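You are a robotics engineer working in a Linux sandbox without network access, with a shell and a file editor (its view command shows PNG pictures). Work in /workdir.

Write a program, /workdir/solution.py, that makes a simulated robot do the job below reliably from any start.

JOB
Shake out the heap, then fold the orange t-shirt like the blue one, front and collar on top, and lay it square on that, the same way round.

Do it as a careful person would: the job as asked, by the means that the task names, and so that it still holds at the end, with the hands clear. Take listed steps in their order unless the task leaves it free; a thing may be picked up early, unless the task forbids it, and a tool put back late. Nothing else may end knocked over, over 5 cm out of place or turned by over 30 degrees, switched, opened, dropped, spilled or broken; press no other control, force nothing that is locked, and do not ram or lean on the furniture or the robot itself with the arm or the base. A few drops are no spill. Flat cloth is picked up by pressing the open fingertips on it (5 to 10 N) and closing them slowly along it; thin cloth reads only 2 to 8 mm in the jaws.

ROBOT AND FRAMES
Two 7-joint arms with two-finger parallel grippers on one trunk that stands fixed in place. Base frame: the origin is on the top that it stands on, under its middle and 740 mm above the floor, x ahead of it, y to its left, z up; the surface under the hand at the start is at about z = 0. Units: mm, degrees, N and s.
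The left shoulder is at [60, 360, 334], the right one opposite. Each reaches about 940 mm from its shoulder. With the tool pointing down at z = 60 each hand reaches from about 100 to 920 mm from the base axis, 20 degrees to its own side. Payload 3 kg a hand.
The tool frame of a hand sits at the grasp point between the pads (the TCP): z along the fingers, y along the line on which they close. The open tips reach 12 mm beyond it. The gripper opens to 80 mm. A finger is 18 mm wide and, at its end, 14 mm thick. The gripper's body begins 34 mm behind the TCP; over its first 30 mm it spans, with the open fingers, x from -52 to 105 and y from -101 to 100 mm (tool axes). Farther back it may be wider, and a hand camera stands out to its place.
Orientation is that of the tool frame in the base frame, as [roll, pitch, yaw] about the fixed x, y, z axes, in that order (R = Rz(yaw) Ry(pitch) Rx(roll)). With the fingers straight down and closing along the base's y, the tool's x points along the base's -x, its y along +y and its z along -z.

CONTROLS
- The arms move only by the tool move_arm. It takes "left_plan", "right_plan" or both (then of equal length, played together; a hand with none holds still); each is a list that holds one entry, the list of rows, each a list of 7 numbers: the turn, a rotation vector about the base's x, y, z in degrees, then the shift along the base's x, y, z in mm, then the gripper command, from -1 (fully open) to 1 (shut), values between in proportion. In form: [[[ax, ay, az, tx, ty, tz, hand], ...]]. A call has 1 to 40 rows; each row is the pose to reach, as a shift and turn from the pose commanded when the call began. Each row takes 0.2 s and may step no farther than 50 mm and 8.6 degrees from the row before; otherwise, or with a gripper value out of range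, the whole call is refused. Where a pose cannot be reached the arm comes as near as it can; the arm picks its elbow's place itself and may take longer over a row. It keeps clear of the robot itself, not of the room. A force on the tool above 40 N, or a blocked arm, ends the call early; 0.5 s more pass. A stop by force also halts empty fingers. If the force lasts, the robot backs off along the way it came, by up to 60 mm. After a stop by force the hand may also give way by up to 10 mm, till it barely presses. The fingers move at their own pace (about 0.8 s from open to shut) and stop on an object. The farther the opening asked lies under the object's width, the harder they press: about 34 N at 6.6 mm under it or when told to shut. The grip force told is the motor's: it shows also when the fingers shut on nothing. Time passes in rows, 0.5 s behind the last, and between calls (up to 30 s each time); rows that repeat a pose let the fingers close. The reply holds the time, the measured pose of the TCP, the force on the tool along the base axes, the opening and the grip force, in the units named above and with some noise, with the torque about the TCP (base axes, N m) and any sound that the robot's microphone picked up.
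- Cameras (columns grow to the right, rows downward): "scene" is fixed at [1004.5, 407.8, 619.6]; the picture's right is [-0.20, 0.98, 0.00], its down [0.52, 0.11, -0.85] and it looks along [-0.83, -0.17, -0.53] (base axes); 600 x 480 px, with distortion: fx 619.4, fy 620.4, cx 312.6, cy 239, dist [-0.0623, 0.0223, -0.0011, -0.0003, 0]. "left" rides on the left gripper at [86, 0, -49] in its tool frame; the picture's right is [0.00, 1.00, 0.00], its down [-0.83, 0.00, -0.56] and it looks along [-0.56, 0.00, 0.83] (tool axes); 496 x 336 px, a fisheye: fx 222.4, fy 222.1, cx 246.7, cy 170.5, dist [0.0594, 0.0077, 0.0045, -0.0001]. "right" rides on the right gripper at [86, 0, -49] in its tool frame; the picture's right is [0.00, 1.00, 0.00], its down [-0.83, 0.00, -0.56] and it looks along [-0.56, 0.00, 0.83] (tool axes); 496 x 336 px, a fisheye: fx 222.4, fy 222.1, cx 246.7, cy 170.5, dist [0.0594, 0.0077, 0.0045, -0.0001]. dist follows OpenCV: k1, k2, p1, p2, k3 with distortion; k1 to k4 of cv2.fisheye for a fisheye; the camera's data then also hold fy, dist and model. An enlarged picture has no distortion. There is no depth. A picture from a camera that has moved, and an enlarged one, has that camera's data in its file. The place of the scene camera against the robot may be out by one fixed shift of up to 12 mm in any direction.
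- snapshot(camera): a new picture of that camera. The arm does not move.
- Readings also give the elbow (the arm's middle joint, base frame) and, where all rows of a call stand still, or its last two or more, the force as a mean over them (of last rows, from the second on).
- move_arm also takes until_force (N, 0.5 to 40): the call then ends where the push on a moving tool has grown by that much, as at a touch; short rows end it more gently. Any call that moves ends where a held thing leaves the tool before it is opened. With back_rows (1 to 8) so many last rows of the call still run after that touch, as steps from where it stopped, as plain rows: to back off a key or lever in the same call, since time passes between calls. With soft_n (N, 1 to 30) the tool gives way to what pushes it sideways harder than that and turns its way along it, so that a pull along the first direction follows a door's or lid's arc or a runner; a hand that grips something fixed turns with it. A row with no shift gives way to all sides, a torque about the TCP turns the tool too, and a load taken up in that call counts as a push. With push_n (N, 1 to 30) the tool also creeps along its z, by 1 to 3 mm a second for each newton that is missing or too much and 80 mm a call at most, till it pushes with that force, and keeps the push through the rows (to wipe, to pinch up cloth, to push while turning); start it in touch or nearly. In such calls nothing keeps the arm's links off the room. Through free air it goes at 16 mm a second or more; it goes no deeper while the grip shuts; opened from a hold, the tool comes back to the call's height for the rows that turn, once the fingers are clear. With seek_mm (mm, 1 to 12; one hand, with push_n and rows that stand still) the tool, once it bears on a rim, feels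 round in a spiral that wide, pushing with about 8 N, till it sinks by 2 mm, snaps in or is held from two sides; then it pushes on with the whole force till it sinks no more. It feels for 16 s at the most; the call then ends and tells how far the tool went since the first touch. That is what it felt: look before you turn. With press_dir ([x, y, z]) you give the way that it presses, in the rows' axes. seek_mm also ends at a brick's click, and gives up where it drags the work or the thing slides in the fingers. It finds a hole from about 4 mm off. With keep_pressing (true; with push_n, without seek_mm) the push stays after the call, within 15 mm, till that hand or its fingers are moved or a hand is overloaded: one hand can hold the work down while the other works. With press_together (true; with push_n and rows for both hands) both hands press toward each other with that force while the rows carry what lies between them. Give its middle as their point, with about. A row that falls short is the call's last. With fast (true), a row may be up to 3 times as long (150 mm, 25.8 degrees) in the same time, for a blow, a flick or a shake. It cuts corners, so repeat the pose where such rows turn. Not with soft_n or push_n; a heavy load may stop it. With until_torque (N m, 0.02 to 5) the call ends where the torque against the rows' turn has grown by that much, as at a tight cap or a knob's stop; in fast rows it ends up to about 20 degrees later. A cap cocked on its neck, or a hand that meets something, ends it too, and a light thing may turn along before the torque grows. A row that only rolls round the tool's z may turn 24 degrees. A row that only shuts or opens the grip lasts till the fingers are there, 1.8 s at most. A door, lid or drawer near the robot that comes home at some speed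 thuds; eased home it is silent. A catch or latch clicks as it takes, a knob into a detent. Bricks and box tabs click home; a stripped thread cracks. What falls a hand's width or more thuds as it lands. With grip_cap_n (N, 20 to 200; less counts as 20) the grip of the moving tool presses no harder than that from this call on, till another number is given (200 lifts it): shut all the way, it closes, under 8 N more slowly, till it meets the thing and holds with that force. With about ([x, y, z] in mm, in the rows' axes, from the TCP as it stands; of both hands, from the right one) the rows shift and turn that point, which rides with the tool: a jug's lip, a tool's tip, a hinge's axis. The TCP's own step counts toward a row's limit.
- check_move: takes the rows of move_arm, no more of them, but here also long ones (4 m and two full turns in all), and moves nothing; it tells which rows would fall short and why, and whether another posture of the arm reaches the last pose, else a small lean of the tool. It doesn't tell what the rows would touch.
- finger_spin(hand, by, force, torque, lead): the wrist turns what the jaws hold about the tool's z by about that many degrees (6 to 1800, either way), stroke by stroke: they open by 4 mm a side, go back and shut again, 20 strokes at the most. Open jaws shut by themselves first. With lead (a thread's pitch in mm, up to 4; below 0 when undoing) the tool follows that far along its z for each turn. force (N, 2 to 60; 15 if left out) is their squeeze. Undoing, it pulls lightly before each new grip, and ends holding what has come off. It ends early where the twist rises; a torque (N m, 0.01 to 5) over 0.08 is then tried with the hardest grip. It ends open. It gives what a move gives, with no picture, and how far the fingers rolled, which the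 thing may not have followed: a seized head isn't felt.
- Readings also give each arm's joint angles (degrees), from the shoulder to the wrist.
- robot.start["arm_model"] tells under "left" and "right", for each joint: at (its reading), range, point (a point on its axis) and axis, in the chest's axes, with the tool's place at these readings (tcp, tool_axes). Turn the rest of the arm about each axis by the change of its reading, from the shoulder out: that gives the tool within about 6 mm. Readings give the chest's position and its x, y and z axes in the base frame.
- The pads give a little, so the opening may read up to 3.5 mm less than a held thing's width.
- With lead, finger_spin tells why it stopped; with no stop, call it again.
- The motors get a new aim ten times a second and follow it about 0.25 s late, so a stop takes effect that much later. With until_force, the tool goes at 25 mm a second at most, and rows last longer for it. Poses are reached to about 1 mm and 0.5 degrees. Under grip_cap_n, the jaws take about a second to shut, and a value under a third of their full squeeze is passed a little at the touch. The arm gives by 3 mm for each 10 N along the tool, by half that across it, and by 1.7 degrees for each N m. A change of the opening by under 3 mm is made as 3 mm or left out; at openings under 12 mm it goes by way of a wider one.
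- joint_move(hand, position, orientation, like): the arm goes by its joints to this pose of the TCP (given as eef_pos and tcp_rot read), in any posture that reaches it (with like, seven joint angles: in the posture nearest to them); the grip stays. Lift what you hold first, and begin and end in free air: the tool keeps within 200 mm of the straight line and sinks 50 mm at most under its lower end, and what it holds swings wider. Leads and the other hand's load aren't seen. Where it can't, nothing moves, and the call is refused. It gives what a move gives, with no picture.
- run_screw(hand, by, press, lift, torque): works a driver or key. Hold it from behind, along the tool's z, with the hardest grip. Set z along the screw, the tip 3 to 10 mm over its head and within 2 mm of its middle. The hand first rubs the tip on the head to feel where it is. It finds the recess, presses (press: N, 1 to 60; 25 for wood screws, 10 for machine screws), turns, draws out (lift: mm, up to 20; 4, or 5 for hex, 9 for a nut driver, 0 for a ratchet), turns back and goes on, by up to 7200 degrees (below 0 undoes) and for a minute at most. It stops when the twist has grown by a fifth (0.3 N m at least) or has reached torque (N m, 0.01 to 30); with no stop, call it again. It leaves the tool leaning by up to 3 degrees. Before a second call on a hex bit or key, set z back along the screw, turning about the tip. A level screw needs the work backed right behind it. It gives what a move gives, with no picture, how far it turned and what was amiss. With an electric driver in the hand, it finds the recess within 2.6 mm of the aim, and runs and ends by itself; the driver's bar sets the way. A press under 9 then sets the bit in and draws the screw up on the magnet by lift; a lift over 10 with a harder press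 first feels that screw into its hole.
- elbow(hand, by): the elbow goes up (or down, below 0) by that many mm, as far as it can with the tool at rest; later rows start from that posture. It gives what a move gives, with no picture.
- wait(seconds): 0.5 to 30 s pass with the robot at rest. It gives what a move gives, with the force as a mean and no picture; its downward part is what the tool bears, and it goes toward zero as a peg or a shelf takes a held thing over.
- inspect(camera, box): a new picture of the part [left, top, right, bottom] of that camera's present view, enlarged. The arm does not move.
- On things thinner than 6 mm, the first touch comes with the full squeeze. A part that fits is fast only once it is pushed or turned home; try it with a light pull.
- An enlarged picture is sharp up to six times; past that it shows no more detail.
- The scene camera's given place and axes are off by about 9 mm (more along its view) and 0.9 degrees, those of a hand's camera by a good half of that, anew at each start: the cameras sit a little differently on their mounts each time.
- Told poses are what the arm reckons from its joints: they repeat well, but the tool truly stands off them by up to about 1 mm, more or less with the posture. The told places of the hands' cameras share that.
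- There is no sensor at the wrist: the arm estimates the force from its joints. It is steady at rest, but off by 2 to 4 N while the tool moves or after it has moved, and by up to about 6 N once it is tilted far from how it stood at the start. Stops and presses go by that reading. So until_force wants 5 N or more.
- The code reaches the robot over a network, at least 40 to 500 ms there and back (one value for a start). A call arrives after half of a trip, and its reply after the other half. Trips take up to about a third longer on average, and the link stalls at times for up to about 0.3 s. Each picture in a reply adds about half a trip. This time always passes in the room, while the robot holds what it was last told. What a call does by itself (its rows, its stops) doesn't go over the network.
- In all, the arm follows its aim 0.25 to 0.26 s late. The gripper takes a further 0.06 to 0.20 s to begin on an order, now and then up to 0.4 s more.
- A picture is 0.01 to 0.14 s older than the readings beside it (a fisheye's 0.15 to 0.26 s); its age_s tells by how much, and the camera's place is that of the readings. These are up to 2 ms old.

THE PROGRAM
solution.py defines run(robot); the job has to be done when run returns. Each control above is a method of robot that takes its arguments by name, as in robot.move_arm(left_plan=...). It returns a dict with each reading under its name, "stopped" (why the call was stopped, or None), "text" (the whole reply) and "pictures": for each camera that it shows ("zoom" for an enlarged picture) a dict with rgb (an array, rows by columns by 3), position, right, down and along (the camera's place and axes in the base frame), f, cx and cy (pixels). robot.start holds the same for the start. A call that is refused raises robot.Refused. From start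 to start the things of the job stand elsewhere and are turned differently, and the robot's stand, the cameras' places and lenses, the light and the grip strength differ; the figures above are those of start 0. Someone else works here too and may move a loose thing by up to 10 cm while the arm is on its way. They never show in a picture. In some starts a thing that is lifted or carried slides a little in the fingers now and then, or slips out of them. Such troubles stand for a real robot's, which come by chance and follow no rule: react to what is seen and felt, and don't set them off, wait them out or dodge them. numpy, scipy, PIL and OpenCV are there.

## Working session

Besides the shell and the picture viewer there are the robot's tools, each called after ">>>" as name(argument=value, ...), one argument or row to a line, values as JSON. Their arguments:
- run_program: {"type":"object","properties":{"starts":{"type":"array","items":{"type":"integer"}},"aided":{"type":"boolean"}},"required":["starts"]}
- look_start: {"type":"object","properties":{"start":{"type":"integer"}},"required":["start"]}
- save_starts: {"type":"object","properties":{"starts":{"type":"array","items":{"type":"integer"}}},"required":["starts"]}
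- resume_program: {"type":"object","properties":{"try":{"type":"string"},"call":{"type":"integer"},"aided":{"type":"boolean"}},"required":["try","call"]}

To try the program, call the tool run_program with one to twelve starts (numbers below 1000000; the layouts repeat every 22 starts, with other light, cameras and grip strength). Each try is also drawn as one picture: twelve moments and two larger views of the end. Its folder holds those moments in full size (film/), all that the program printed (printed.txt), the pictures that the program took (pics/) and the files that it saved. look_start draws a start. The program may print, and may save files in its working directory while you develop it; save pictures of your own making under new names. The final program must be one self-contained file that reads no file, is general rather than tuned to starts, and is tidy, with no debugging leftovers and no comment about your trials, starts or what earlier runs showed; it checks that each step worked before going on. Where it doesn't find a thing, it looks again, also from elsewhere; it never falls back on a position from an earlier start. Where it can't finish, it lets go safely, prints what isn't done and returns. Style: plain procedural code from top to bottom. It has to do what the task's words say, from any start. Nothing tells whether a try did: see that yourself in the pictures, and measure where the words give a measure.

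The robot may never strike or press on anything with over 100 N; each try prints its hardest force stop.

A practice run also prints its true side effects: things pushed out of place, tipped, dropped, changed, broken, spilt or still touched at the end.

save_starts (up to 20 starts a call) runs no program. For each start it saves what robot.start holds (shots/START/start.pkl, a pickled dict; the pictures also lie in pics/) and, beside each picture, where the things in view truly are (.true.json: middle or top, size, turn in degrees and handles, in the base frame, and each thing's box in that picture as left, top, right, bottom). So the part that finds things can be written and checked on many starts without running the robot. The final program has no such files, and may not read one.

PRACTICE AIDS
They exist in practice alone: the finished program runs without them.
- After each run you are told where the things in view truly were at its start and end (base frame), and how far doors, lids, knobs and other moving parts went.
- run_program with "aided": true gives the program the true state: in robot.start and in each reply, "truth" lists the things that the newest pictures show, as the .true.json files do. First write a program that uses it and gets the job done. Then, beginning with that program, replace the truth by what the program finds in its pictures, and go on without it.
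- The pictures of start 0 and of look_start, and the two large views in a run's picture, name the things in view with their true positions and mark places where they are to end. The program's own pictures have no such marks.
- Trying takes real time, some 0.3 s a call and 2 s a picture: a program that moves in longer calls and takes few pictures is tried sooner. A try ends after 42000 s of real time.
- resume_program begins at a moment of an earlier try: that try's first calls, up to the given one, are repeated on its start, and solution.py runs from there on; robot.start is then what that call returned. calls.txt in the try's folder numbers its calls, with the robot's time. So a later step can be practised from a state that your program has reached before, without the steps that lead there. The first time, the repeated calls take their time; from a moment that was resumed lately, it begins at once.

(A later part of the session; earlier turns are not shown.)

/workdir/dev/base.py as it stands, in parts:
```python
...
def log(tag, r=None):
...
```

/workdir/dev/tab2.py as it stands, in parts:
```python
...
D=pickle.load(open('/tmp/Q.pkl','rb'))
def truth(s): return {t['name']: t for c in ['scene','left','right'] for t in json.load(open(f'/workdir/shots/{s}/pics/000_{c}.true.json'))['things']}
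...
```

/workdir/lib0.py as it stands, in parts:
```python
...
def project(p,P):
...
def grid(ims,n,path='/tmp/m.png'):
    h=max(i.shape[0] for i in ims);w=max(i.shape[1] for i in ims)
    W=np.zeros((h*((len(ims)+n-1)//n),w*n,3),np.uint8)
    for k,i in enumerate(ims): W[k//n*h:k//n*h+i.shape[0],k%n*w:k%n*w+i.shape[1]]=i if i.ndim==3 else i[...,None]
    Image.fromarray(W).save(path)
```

View /tmp/m.png

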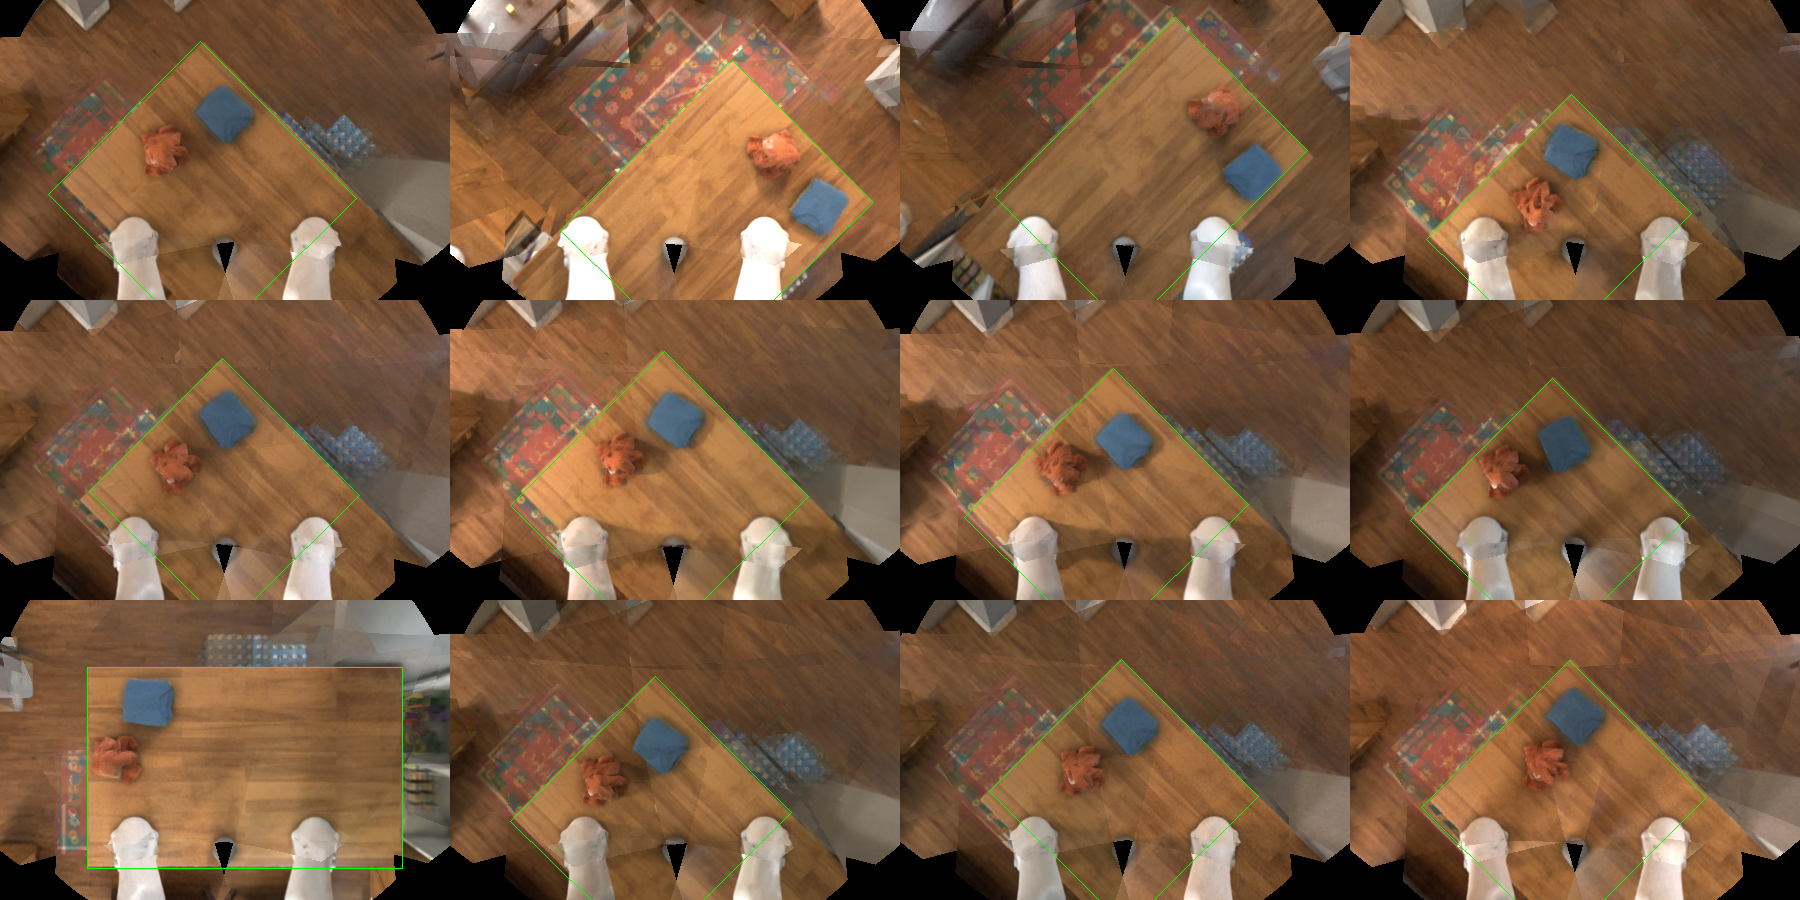

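```bash
cd /workdir; cat > dev/pile.py <<'E'
import sys; sys.path.insert(0,'/workdir'); sys.path.insert(0,'/workdir/dev')
from tab2 import *
from lib0 import topview
ims=[]
for s,Q in D.items():
    b=truth(s)['folded blue t-shirt']; c=np.array(b['centre'])
    def q(p):
        u,v,ok=project(p,c); return np.linalg.norm(p['position']-c)+1e3*(v>p['cy']+20)
    p=min(Q,key=q); print(s,q(p))
    a=np.radians(b['yaw']+90); u=np.array([np.cos(a),np.sin(a),0]); w=np.array([u[1],-u[0],0])
    i,j=np.meshgrid(np.arange(130,-130,-.7),np.arange(-130,130,.7),indexing='ij')
    P=np.array([c[0],c[1],38])+i[...,None]*u+j[...,None]*w
    U,V,ok=project(p,P)
    im=cv2.remap(p['rgb'],U.astype('f4'),V.astype('f4'),cv2.INTER_CUBIC).astype(float)
    m=np.median(im[120:250,120:250].reshape(-1,3),0)
    ims.append(np.clip((im/m.mean()-.45)*230,0,255).astype('u1'))
grid(ims,4)
E
python3 dev/pile.py
```

```text
0 532.2911097682269
1 555.6040150305053
2 496.9339512396195
3 623.923970180762
5 543.3381435291464
6 546.9548210944893
7 627.0601116434311
9 617.4293244778586
10 499.100940611314
12 611.026373398952
14 528.7973801665999
19 533.303825624166
```

View /tmp/m.png

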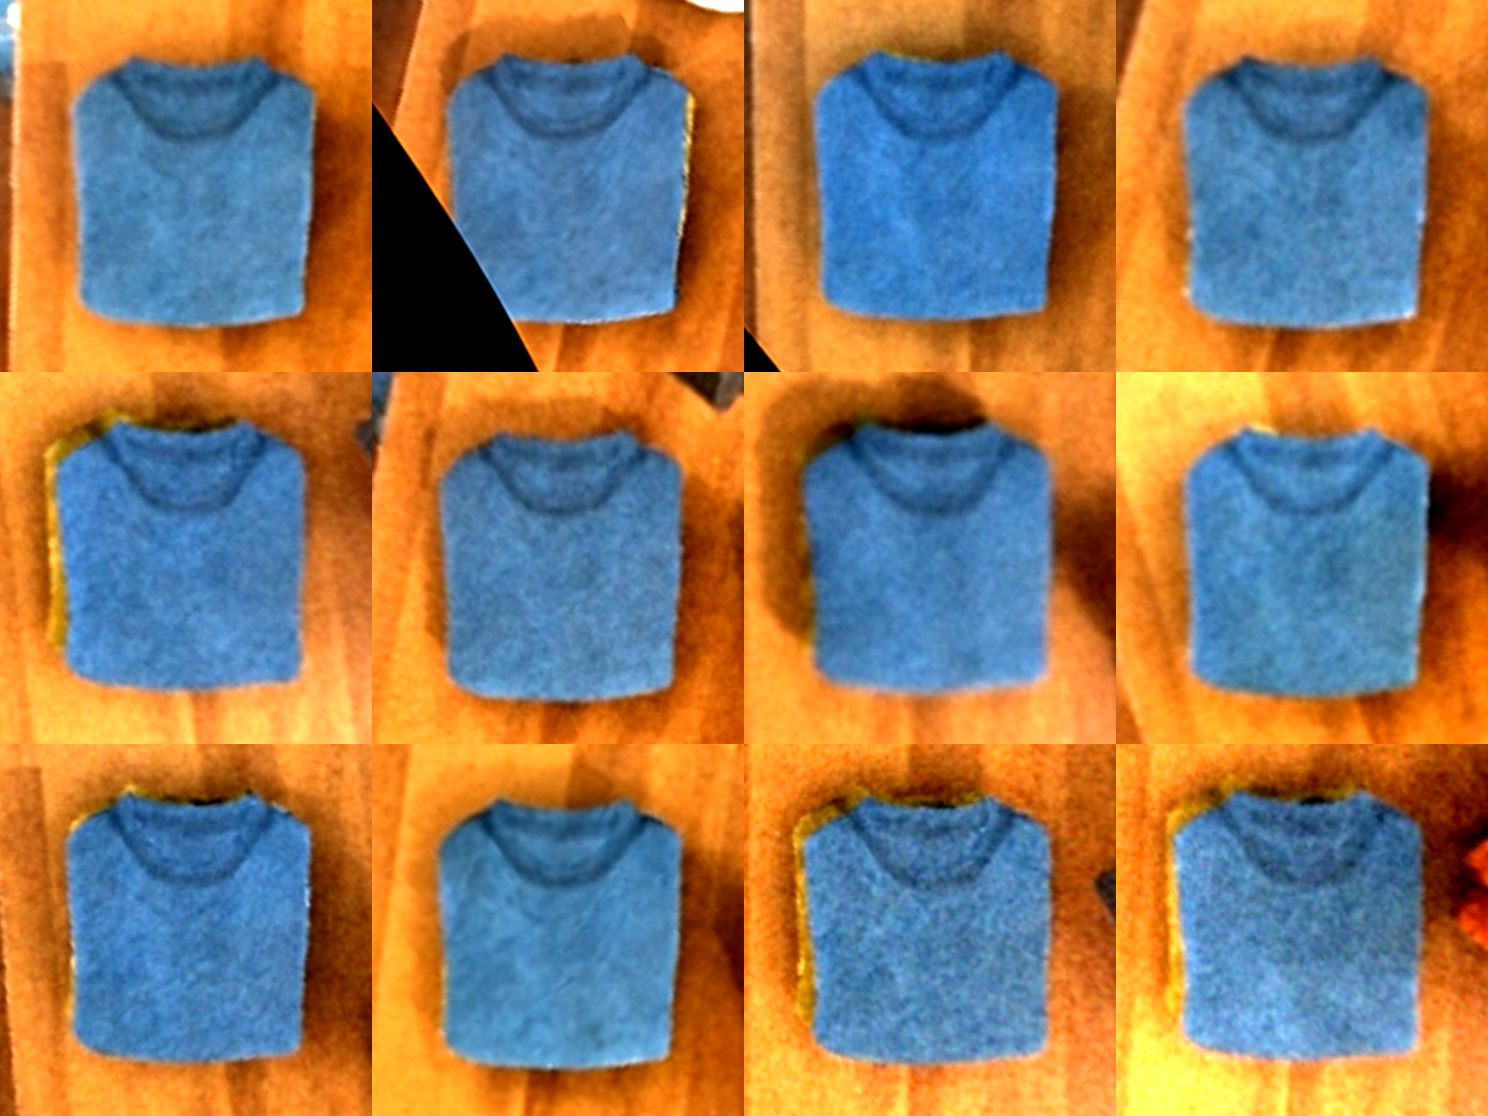

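```bash
cd /workdir; ls runs/006_start10 runs/006_start10/pics; python3 - <<'E'
from lib0 import *
import glob
ims=[]
ds=sorted(glob.glob('runs/006_*'),key=lambda d:int(d.split('start')[1]))
for tag in 'bcd':
  for d in ds:
    try: im=np.array(Image.open(f'{d}/v_{tag}.png').convert('RGB'))[50:350,50:350]
    except: im=np.zeros((300,300,3),'u1')
    ims.append(im)
grid(ims,6)
E
```

```text
runs/006_start10:
calls.txt
film
film.png
log.txt
pics
printed.txt
solution.py
v_a.png
v_b.png
v_c.png

runs/006_start10/pics:
000_left.json
000_left.png
000_right.json
000_right.png
000_scene.json
000_scene.png
010_right.json
010_right.png
011_zoom.json
011_zoom.png
022_right.json
022_right.png
023_zoom.json
023_zoom.png
044_right.json
044_right.png
045_zoom.json
045_zoom.png
```

View /tmp/m.png

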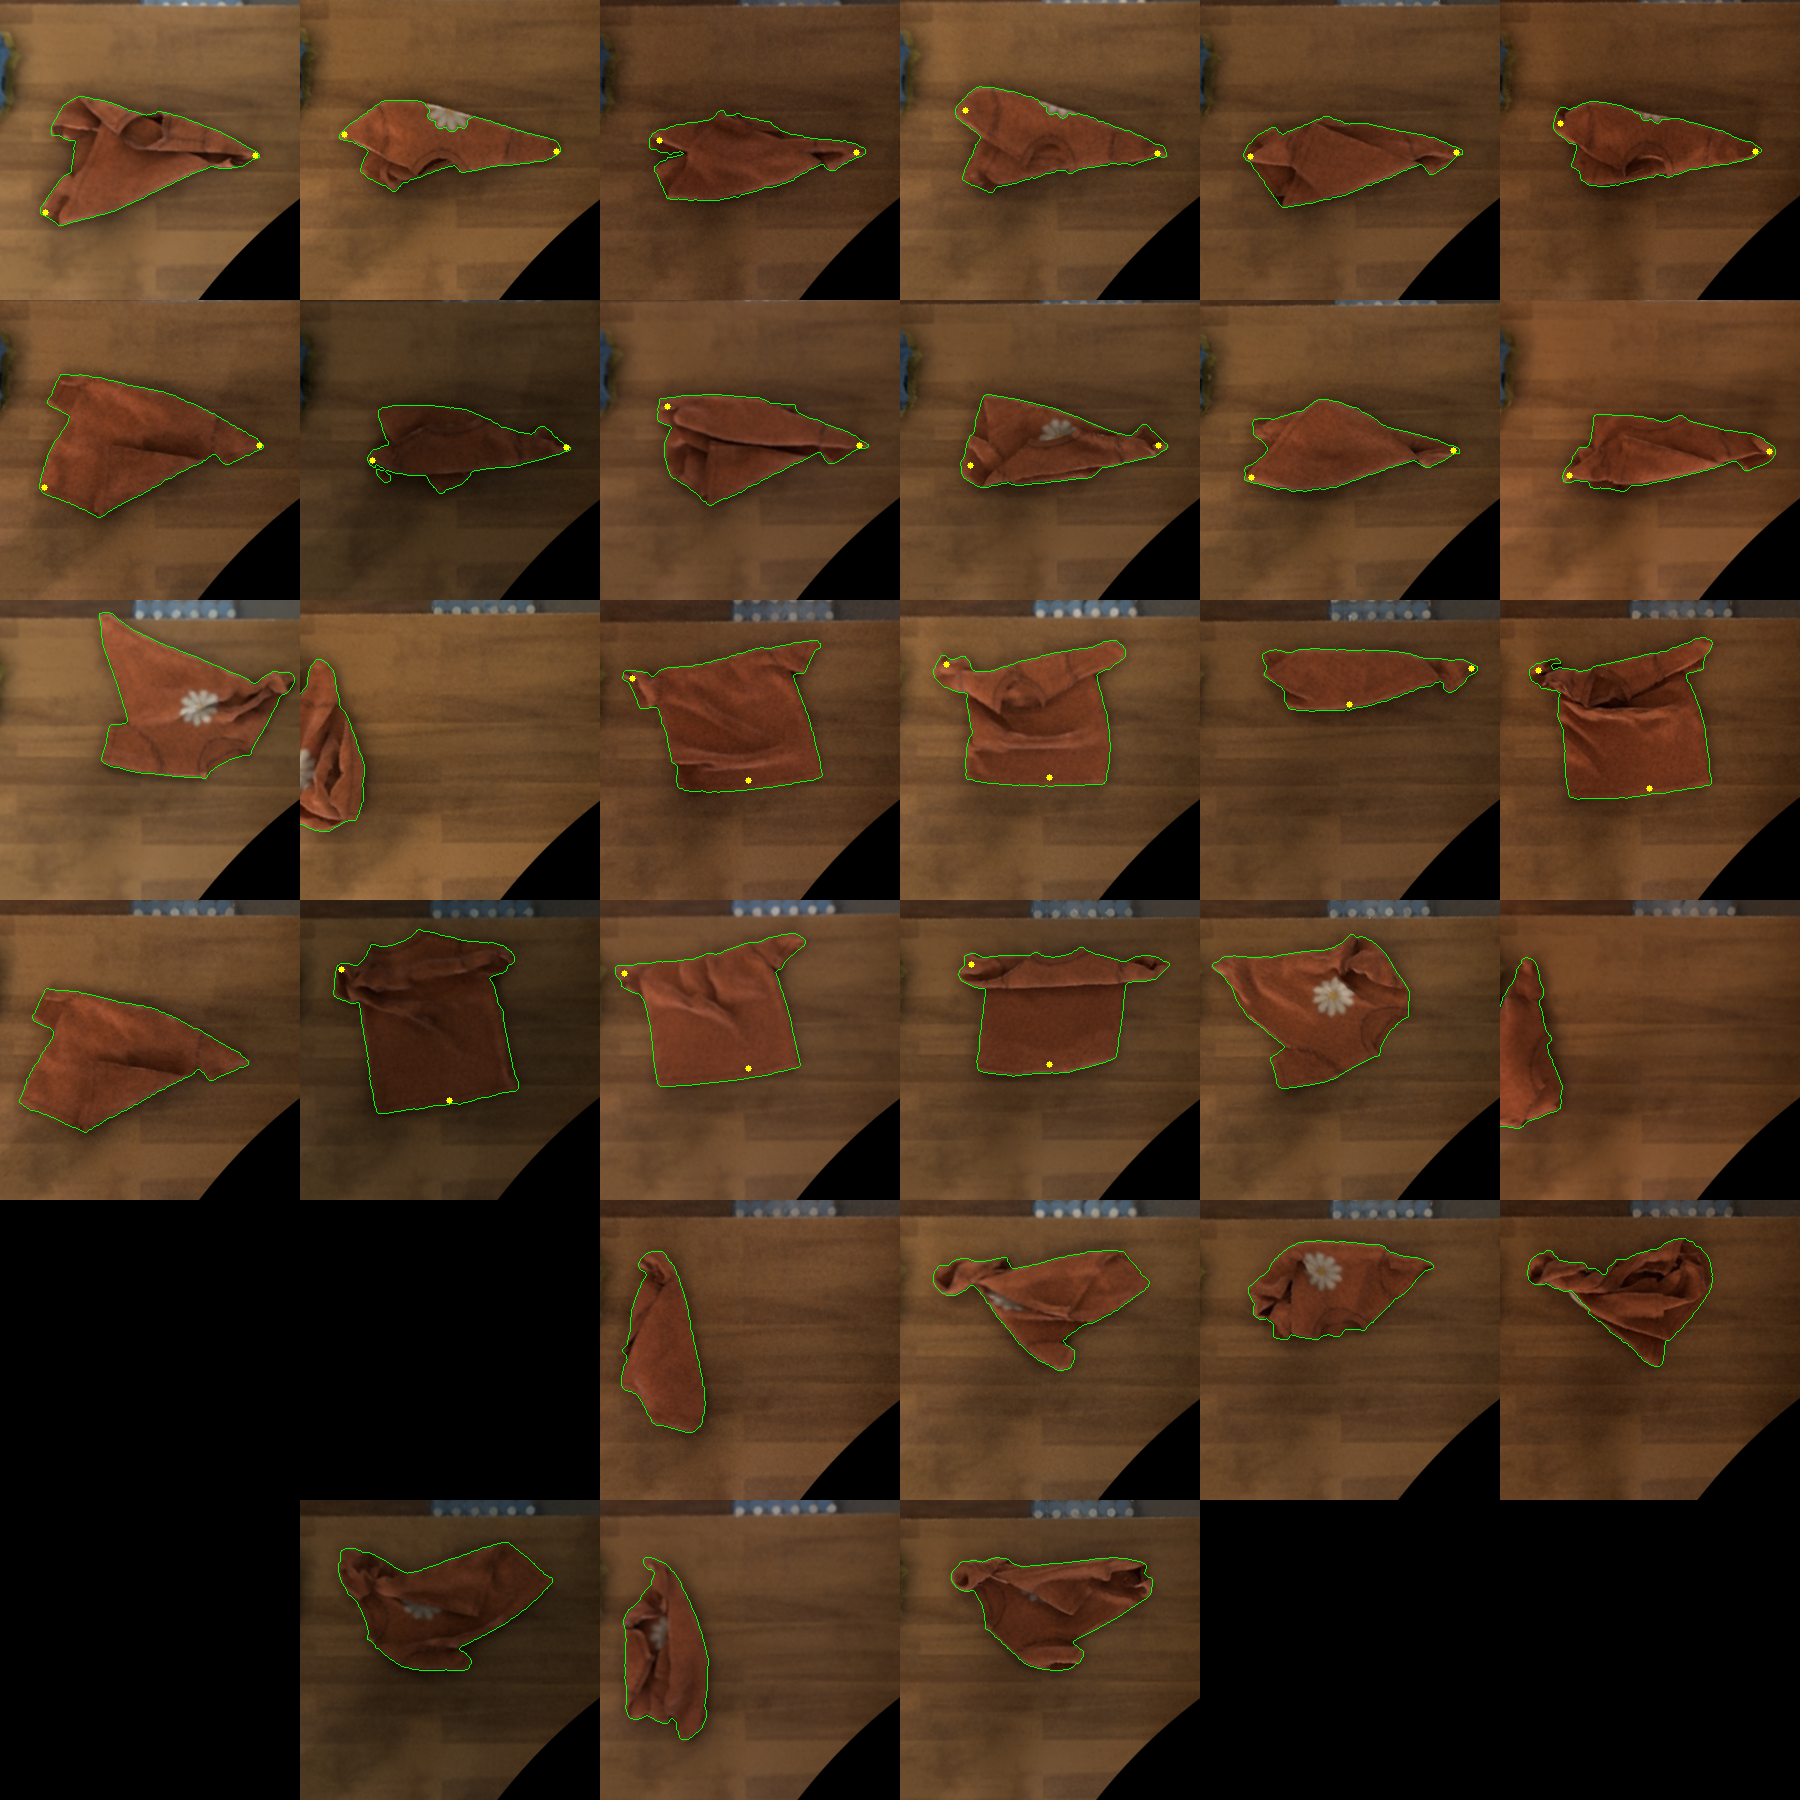

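```bash
cd /workdir; ls runs/016_start186 runs/017_start186 runs/008_start186; cat runs/016_start186/log.txt; python3 - <<'E'
from lib0 import *
import glob
fs=sorted(glob.glob('runs/008_start186/v_*.png'))+sorted(glob.glob('runs/016_start186/v_*.png'))+sorted(glob.glob('runs/017_start186/v_*.png'))
ims=[np.array(Image.open(f).convert('RGB')) for f in fs]
ims+=[cv2.resize(np.array(Image.open(f).convert('RGB')),(562,450)) for f in sorted(glob.glob('runs/016_start186/pics/*zoom.png'))[-3:]+sorted(glob.glob('runs/017_start186/pics/*zoom.png'))[-2:]]
grid(ims,3)
E
```

```text
runs/008_start186:
calls.txt
film
film.png
log.txt
pics
printed.txt
solution.py
v_e.png

runs/016_start186:
calls.txt
film
film.png
log.txt
pics
printed.txt
solution.py
v_1sl.png
v_2half.png

runs/017_start186:
calls.txt
film
film.png
log.txt
pics
printed.txt
solution.py
v_1done.png
[pinched] t=101.5 real=25 l:[546, 150, 17, 0, 0] op 3.6 F [0.5, 2.7, 6.2] r:[440, -360, 299, 20, 0] op 80.0 F [-0.3, -1.2, 2.7]
     own [[273, -141, 2], [282, 146, 7], [542, 153, 1], [533, -138, 1]] neck [635, 1, 2] open 0.88 top 35.0
[swung] t=103.4 real=38 l:[540, 46, 26, 0, 0] op 3.6 F [0.0, -0.2, 2.3] r:[440, -360, 300, 20, 0] op 80.0 F [-1.2, -0.5, 2.1]
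     own [[271, -139, 2], [290, 151, 10], [537, 48, 10], [533, -138, 1]] neck [635, 1, 2] open 0.74 top 35.0
[pinched] t=112.6 real=70 l:[440, 360, 300, -20, 0] op 79.8 F [-1.1, 0.3, 0.4] r:[546, -147, 19, 0, 0] op 5.2 F [0.4, -1.6, 5.1]
     own [[271, -139, 2], [289, 151, 9], [533, 41, 18], [533, -131, 0]] neck [636, 0, 2] open 0.74 top 35.0
[swung] t=115.3 real=89 l:[440, 360, 300, -20, 0] op 79.8 F [-0.9, 0.4, 0.4] r:[540, -45, 31, 0, 0] op 4.9 F [-0.8, -1.4, 3.3]
     own [[286, -140, 6], [289, 151, 9], [533, 41, 18], [529, -64, 13]] neck [635, 0, 2] open 0.61 top 37.0
[sl] t=120.5 real=105 l:[497, 0, 318, 0, -25] op 79.8 F [-0.9, -1.7, 1.1] r:[440, -361, 300, 20, 0] op 80.0 F [0.1, 0.6, 1.2]
     own [[284, -141, 4], [289, 151, 9], [533, 41, 18], [529, -58, 22]] neck [635, 0, 2] open 0.61 top 35.0
[pinched] t=131.0 real=131 l:[602, 67, 18, -90, 10] op 2.2 F [-0.1, 0.5, 5.9] r:[601, -66, 17, 90, 10] op 2.3 F [1.7, -0.8, 6.6]
     own [[284, -141, 3], [288, 151, 8], [534, 45, 18], [529, -58, 23]] neck [628, -3, 3] open 0.61 top 35.0
[hang] t=135.1 real=160 l:[379, 67, 436, -90, 10] op 2.1 F [-1.0, -0.6, -0.1] r:[380, -66, 437, 90, 10] op 2.3 F [1.6, -0.6, 1.1]
     own [[364, 9, 77], [348, 34, 76], [334, 51, 341], [358, -85, 324]] neck [402, -3, 423] open 0.1 top 435.0
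[mid] t=139.1 real=190 l:[499, 68, 170, -90, 10] op 2.1 F [-1.9, 0.1, -0.1] r:[500, -66, 171, 90, 10] op 2.3 F [1.1, -0.9, 0.5]
     own [[275, -4, 16], [274, 48, 26], [459, 56, 73], [461, -79, 59]] neck [521, -3, 157] open 0.34 top 169.0
[end] t=141.4 real=207 l:[305, 68, 41, -90, 10] op 2.1 F [-0.5, 0.5, 0.7] r:[304, -66, 40, 90, 10] op 2.3 F [1.1, 0.4, 2.7]
     own [[276, -4, 18], [277, 44, 25], [340, 30, 16], [336, -60, 7]] neck [327, -3, 33] open 0.24 top 39.0
[half] t=150.8 real=231 l:[498, 1, 320, 0, -25] op 80.0 F [-0.8, -0.6, -0.7] r:[441, -359, 299, 20, 0] op 79.8 F [0.5, 0.9, 1.7]
     own [[276, -4, 16], [274, 42, 20], [341, 30, 18], [337, -60, 8]] neck [269, -1, 20] open 0.25 top 47.0
```

View /tmp/m.png

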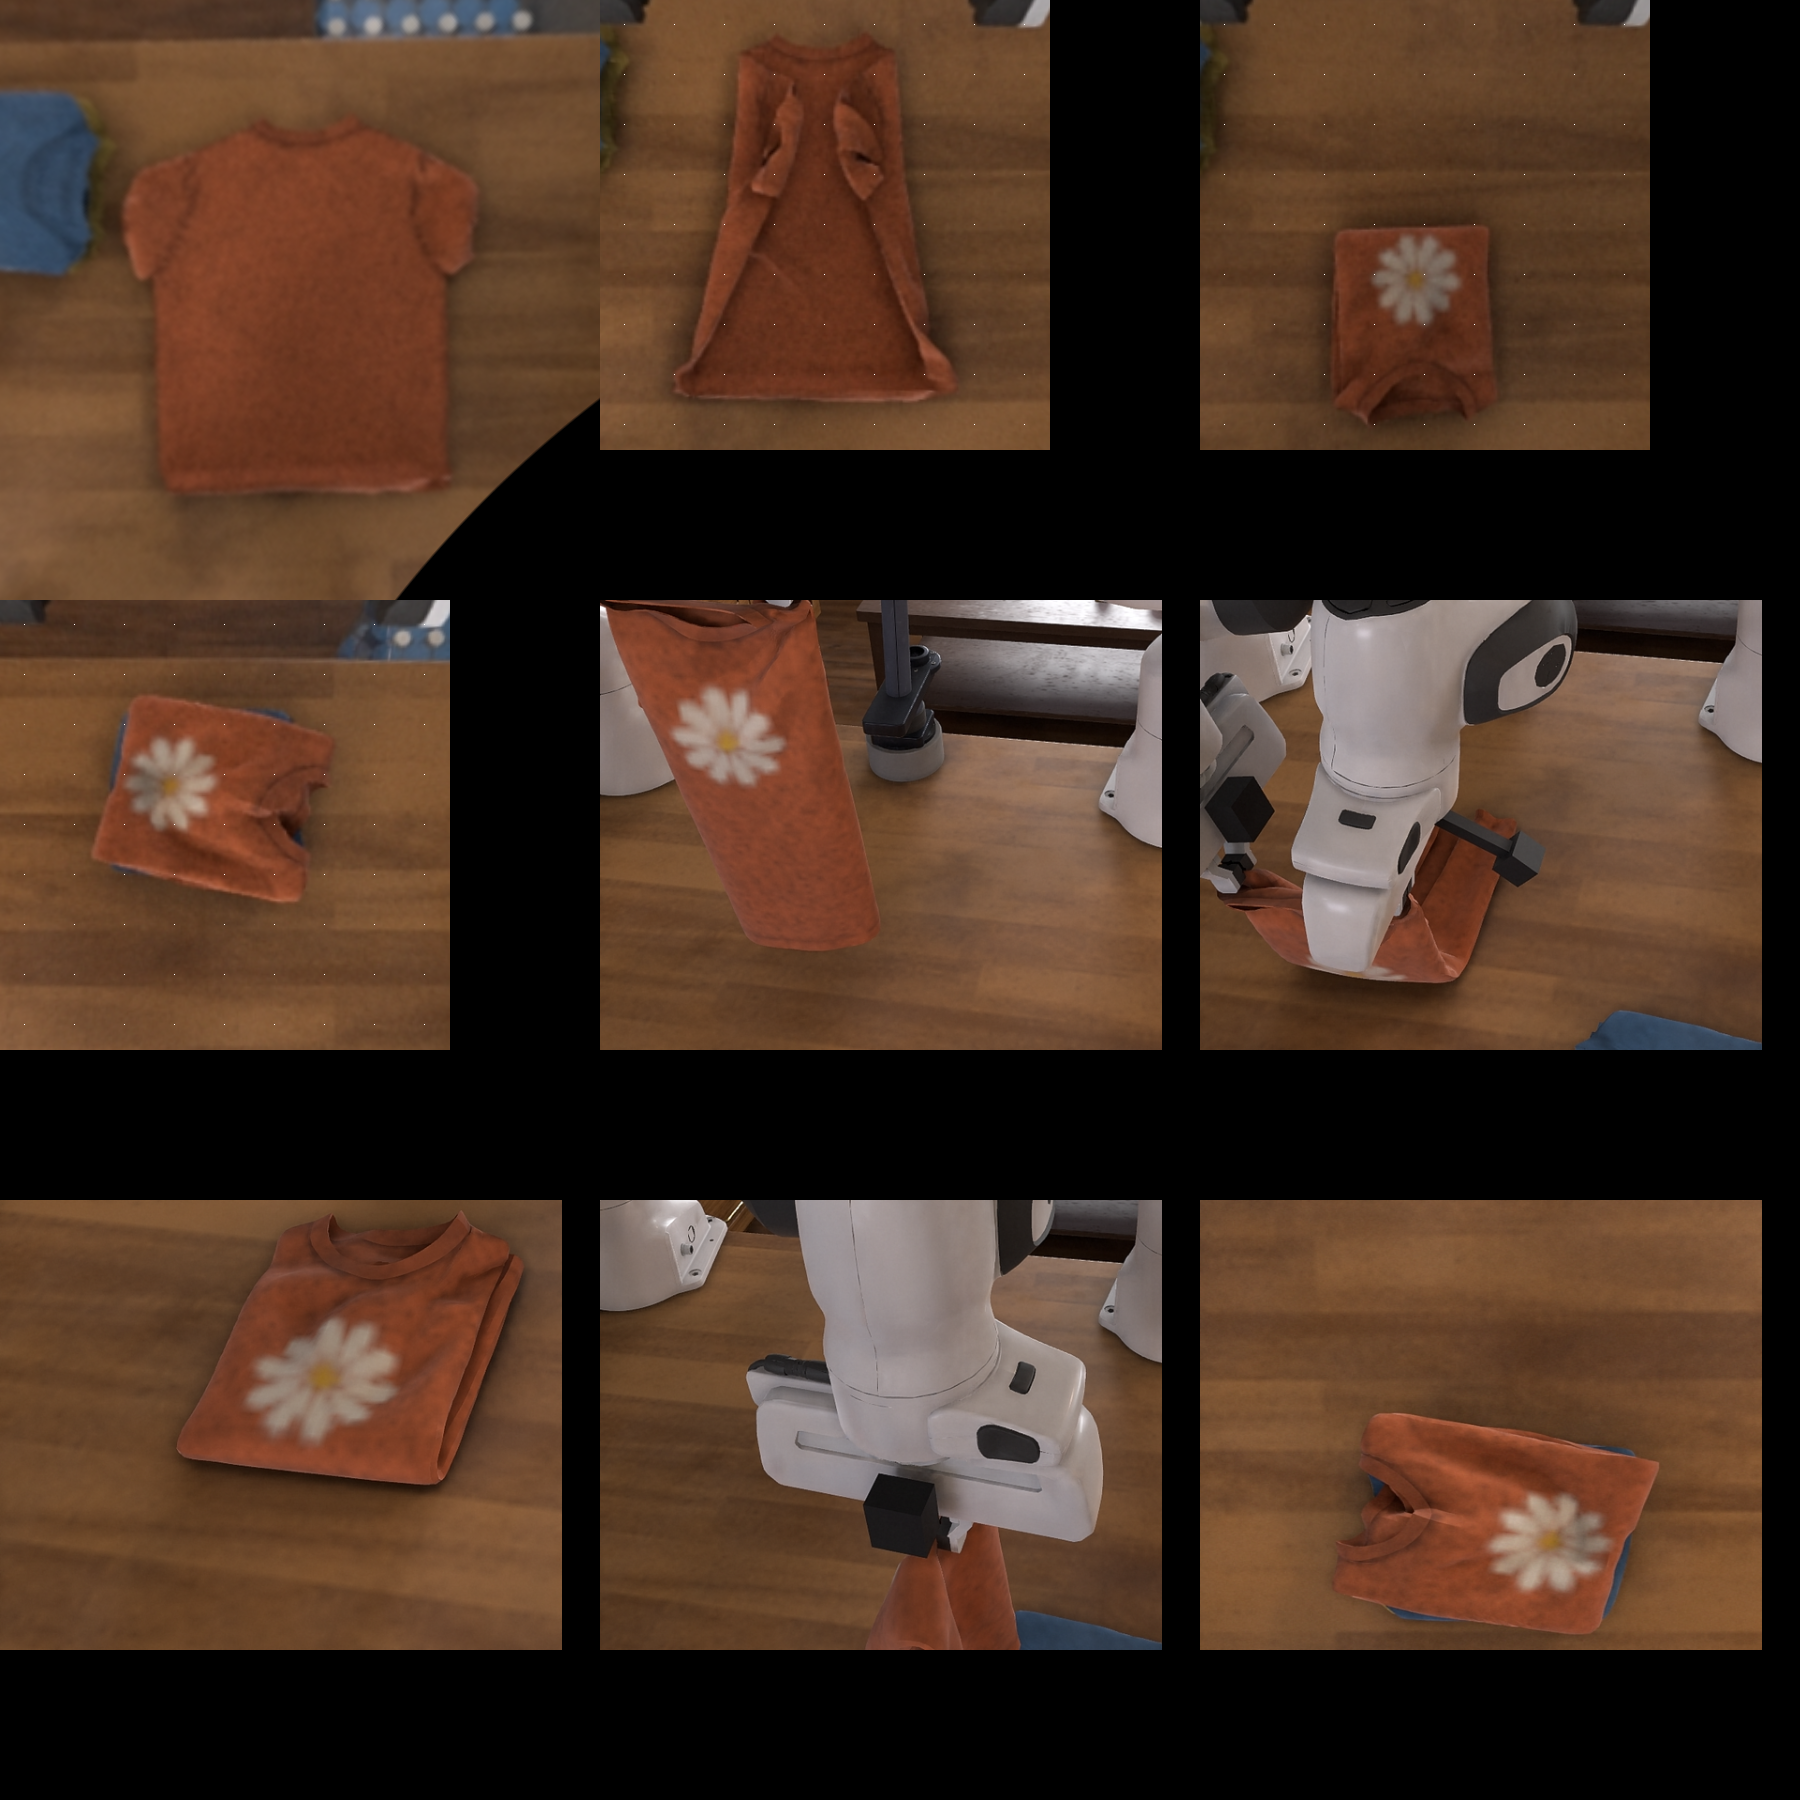

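```bash
cd /workdir
cat dev/e4.py; python3 - <<'E'
import sys; sys.path.insert(0,'/workdir'); sys.path.insert(0,'/workdir/dev')
from tab2 import *
np.set_printoptions(precision=2,suppress=True,linewidth=200)
for s,Q in D.items():
    T=truth(s)
    for p in Q[:2]:
        def col(c,r,z):
            a=np.arange(-r,r,3.); P=np.stack([*np.meshgrid(a+c[0],a+c[1]),np.full((len(a),len(a)),z)],-1)
            u,v,ok=project(p,P); ok&=(v<p['cy']+60)&(v>1)&(u>1)&(u<494)
            if ok.sum()<20: return np.full(3,np.nan)
            L=np.log(cv2.remap(cv2.GaussianBlur(p['rgb'],(0,0),.8),u.astype('f4'),v.astype('f4'),cv2.INTER_LINEAR).astype('f4')+4)[ok]
            return np.median(np.c_[L[:,0]-.5*L[:,1]*3+.5*L[:,2],L[:,0]-L[:,2],L[:,1]],0)
        print(s,'wood',col((240,-110),50,0),'blue',col(T['folded blue t-shirt']['centre'],50,40),'orange',col(T['orange t-shirt']['centre'],40,60))
E
```

```text
def eye(h, xyz, yaw, tilt=-22):
    p = pose(0, 0, 0, yaw, tilt, 0, 80)
    p[:3] = np.array(xyz) - turn_of(p).apply(CAM)
    return p


def run(robot):
    begin(robot)
    for x, y, z, yaw, tilt in [(400, 200, 620, 0, -22), (430, 400, 500, -80, -22), (520, 230, 520, -165, -30)]:
        go({h: [eye(h, (x, y * SIDE[h], z), yaw * SIDE[h], tilt)] for h in HANDS}, 100)
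        robot.wait(seconds=0.5)
        for h in HANDS:
            robot.snapshot(camera=h)
0 wood [0.13 0.96 4.28] blue [-0.18 -0.43  4.17] orange [0.39 1.15 4.22]
0 wood [0.13 0.92 4.35] blue [-0.17 -0.44  4.28] orange [0.4  1.13 4.08]
1 wood [0.11 0.88 4.83] blue [-0.12 -0.39  4.73] orange [0.36 0.97 4.7 ]
1 wood [0.12 0.95 4.66] blue [-0.14 -0.41  4.54] orange [0.38 1.09 4.57]
2 wood [0.15 0.83 4.28] blue [-0.14 -0.45  4.42] orange [0.37 0.94 4.22]
2 wood [0.12 0.76 4.22] blue [-0.22 -0.62  4.3 ] orange [0.35 0.93 4.16]
3 wood [0.13 0.91 4.47] blue [-0.18 -0.45  4.43] orange [0.39 1.11 4.38]
3 wood [0.12 0.93 4.28] blue [-0.19 -0.47  4.23] orange [0.38 1.15 3.95]
5 wood [0.13 0.87 4.26] blue [-0.18 -0.48  4.16] orange [0.4  1.11 4.16]
5 wood [0.13 0.83 4.38] blue [-0.17 -0.5   4.23] orange [0.4  1.04 4.09]
6 wood [0.15 0.97 4.44] blue [-0.16 -0.42  4.37] orange [0.41 1.17 4.36]
6 wood [0.09 0.86 4.52] blue [-0.22 -0.5   4.44] orange [0.35 1.13 3.97]
7 wood [0.12 0.89 4.39] blue [-0.18 -0.5   4.3 ] orange [0.4  1.08 4.23]
7 wood [0.13 0.89 4.54] blue [-0.17 -0.48  4.41] orange [0.41 1.1  3.93]
9 wood [0.1  0.89 4.22] blue [-0.2  -0.46  4.01] orange [0.37 1.02 4.06]
9 wood [0.12 0.85 4.2 ] blue [-0.19 -0.46  3.97] orange [0.38 1.02 3.87]
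10 wood [0.11 0.83 4.55] blue [-0.18 -0.52  4.36] orange [0.39 1.07 4.19]
10 wood [0.06 0.74 4.7 ] blue [-0.21 -0.55  4.57] orange [0.34 0.94 4.32]
12 wood [0.1  0.94 4.23] blue [-0.2  -0.46  4.16] orange [0.37 1.14 4.06]
12 wood [0.1  0.88 4.45] blue [-0.21 -0.49  4.37] orange [0.37 1.12 4.03]
14 wood [0.08 0.85 4.23] blue [-0.23 -0.54  4.17] orange [0.36 1.1  4.14]
14 wood [0.15 0.95 4.37] blue [-0.16 -0.42  4.3 ] orange [0.41 1.12 4.06]
19 wood [0.17 0.98 4.3 ] blue [-0.13 -0.36  4.14] orange [0.43 1.3  4.08]
19 wood [0.16 0.91 4.56] blue [-0.15 -0.39  4.09] orange [0.42 1.14 4.17]
```

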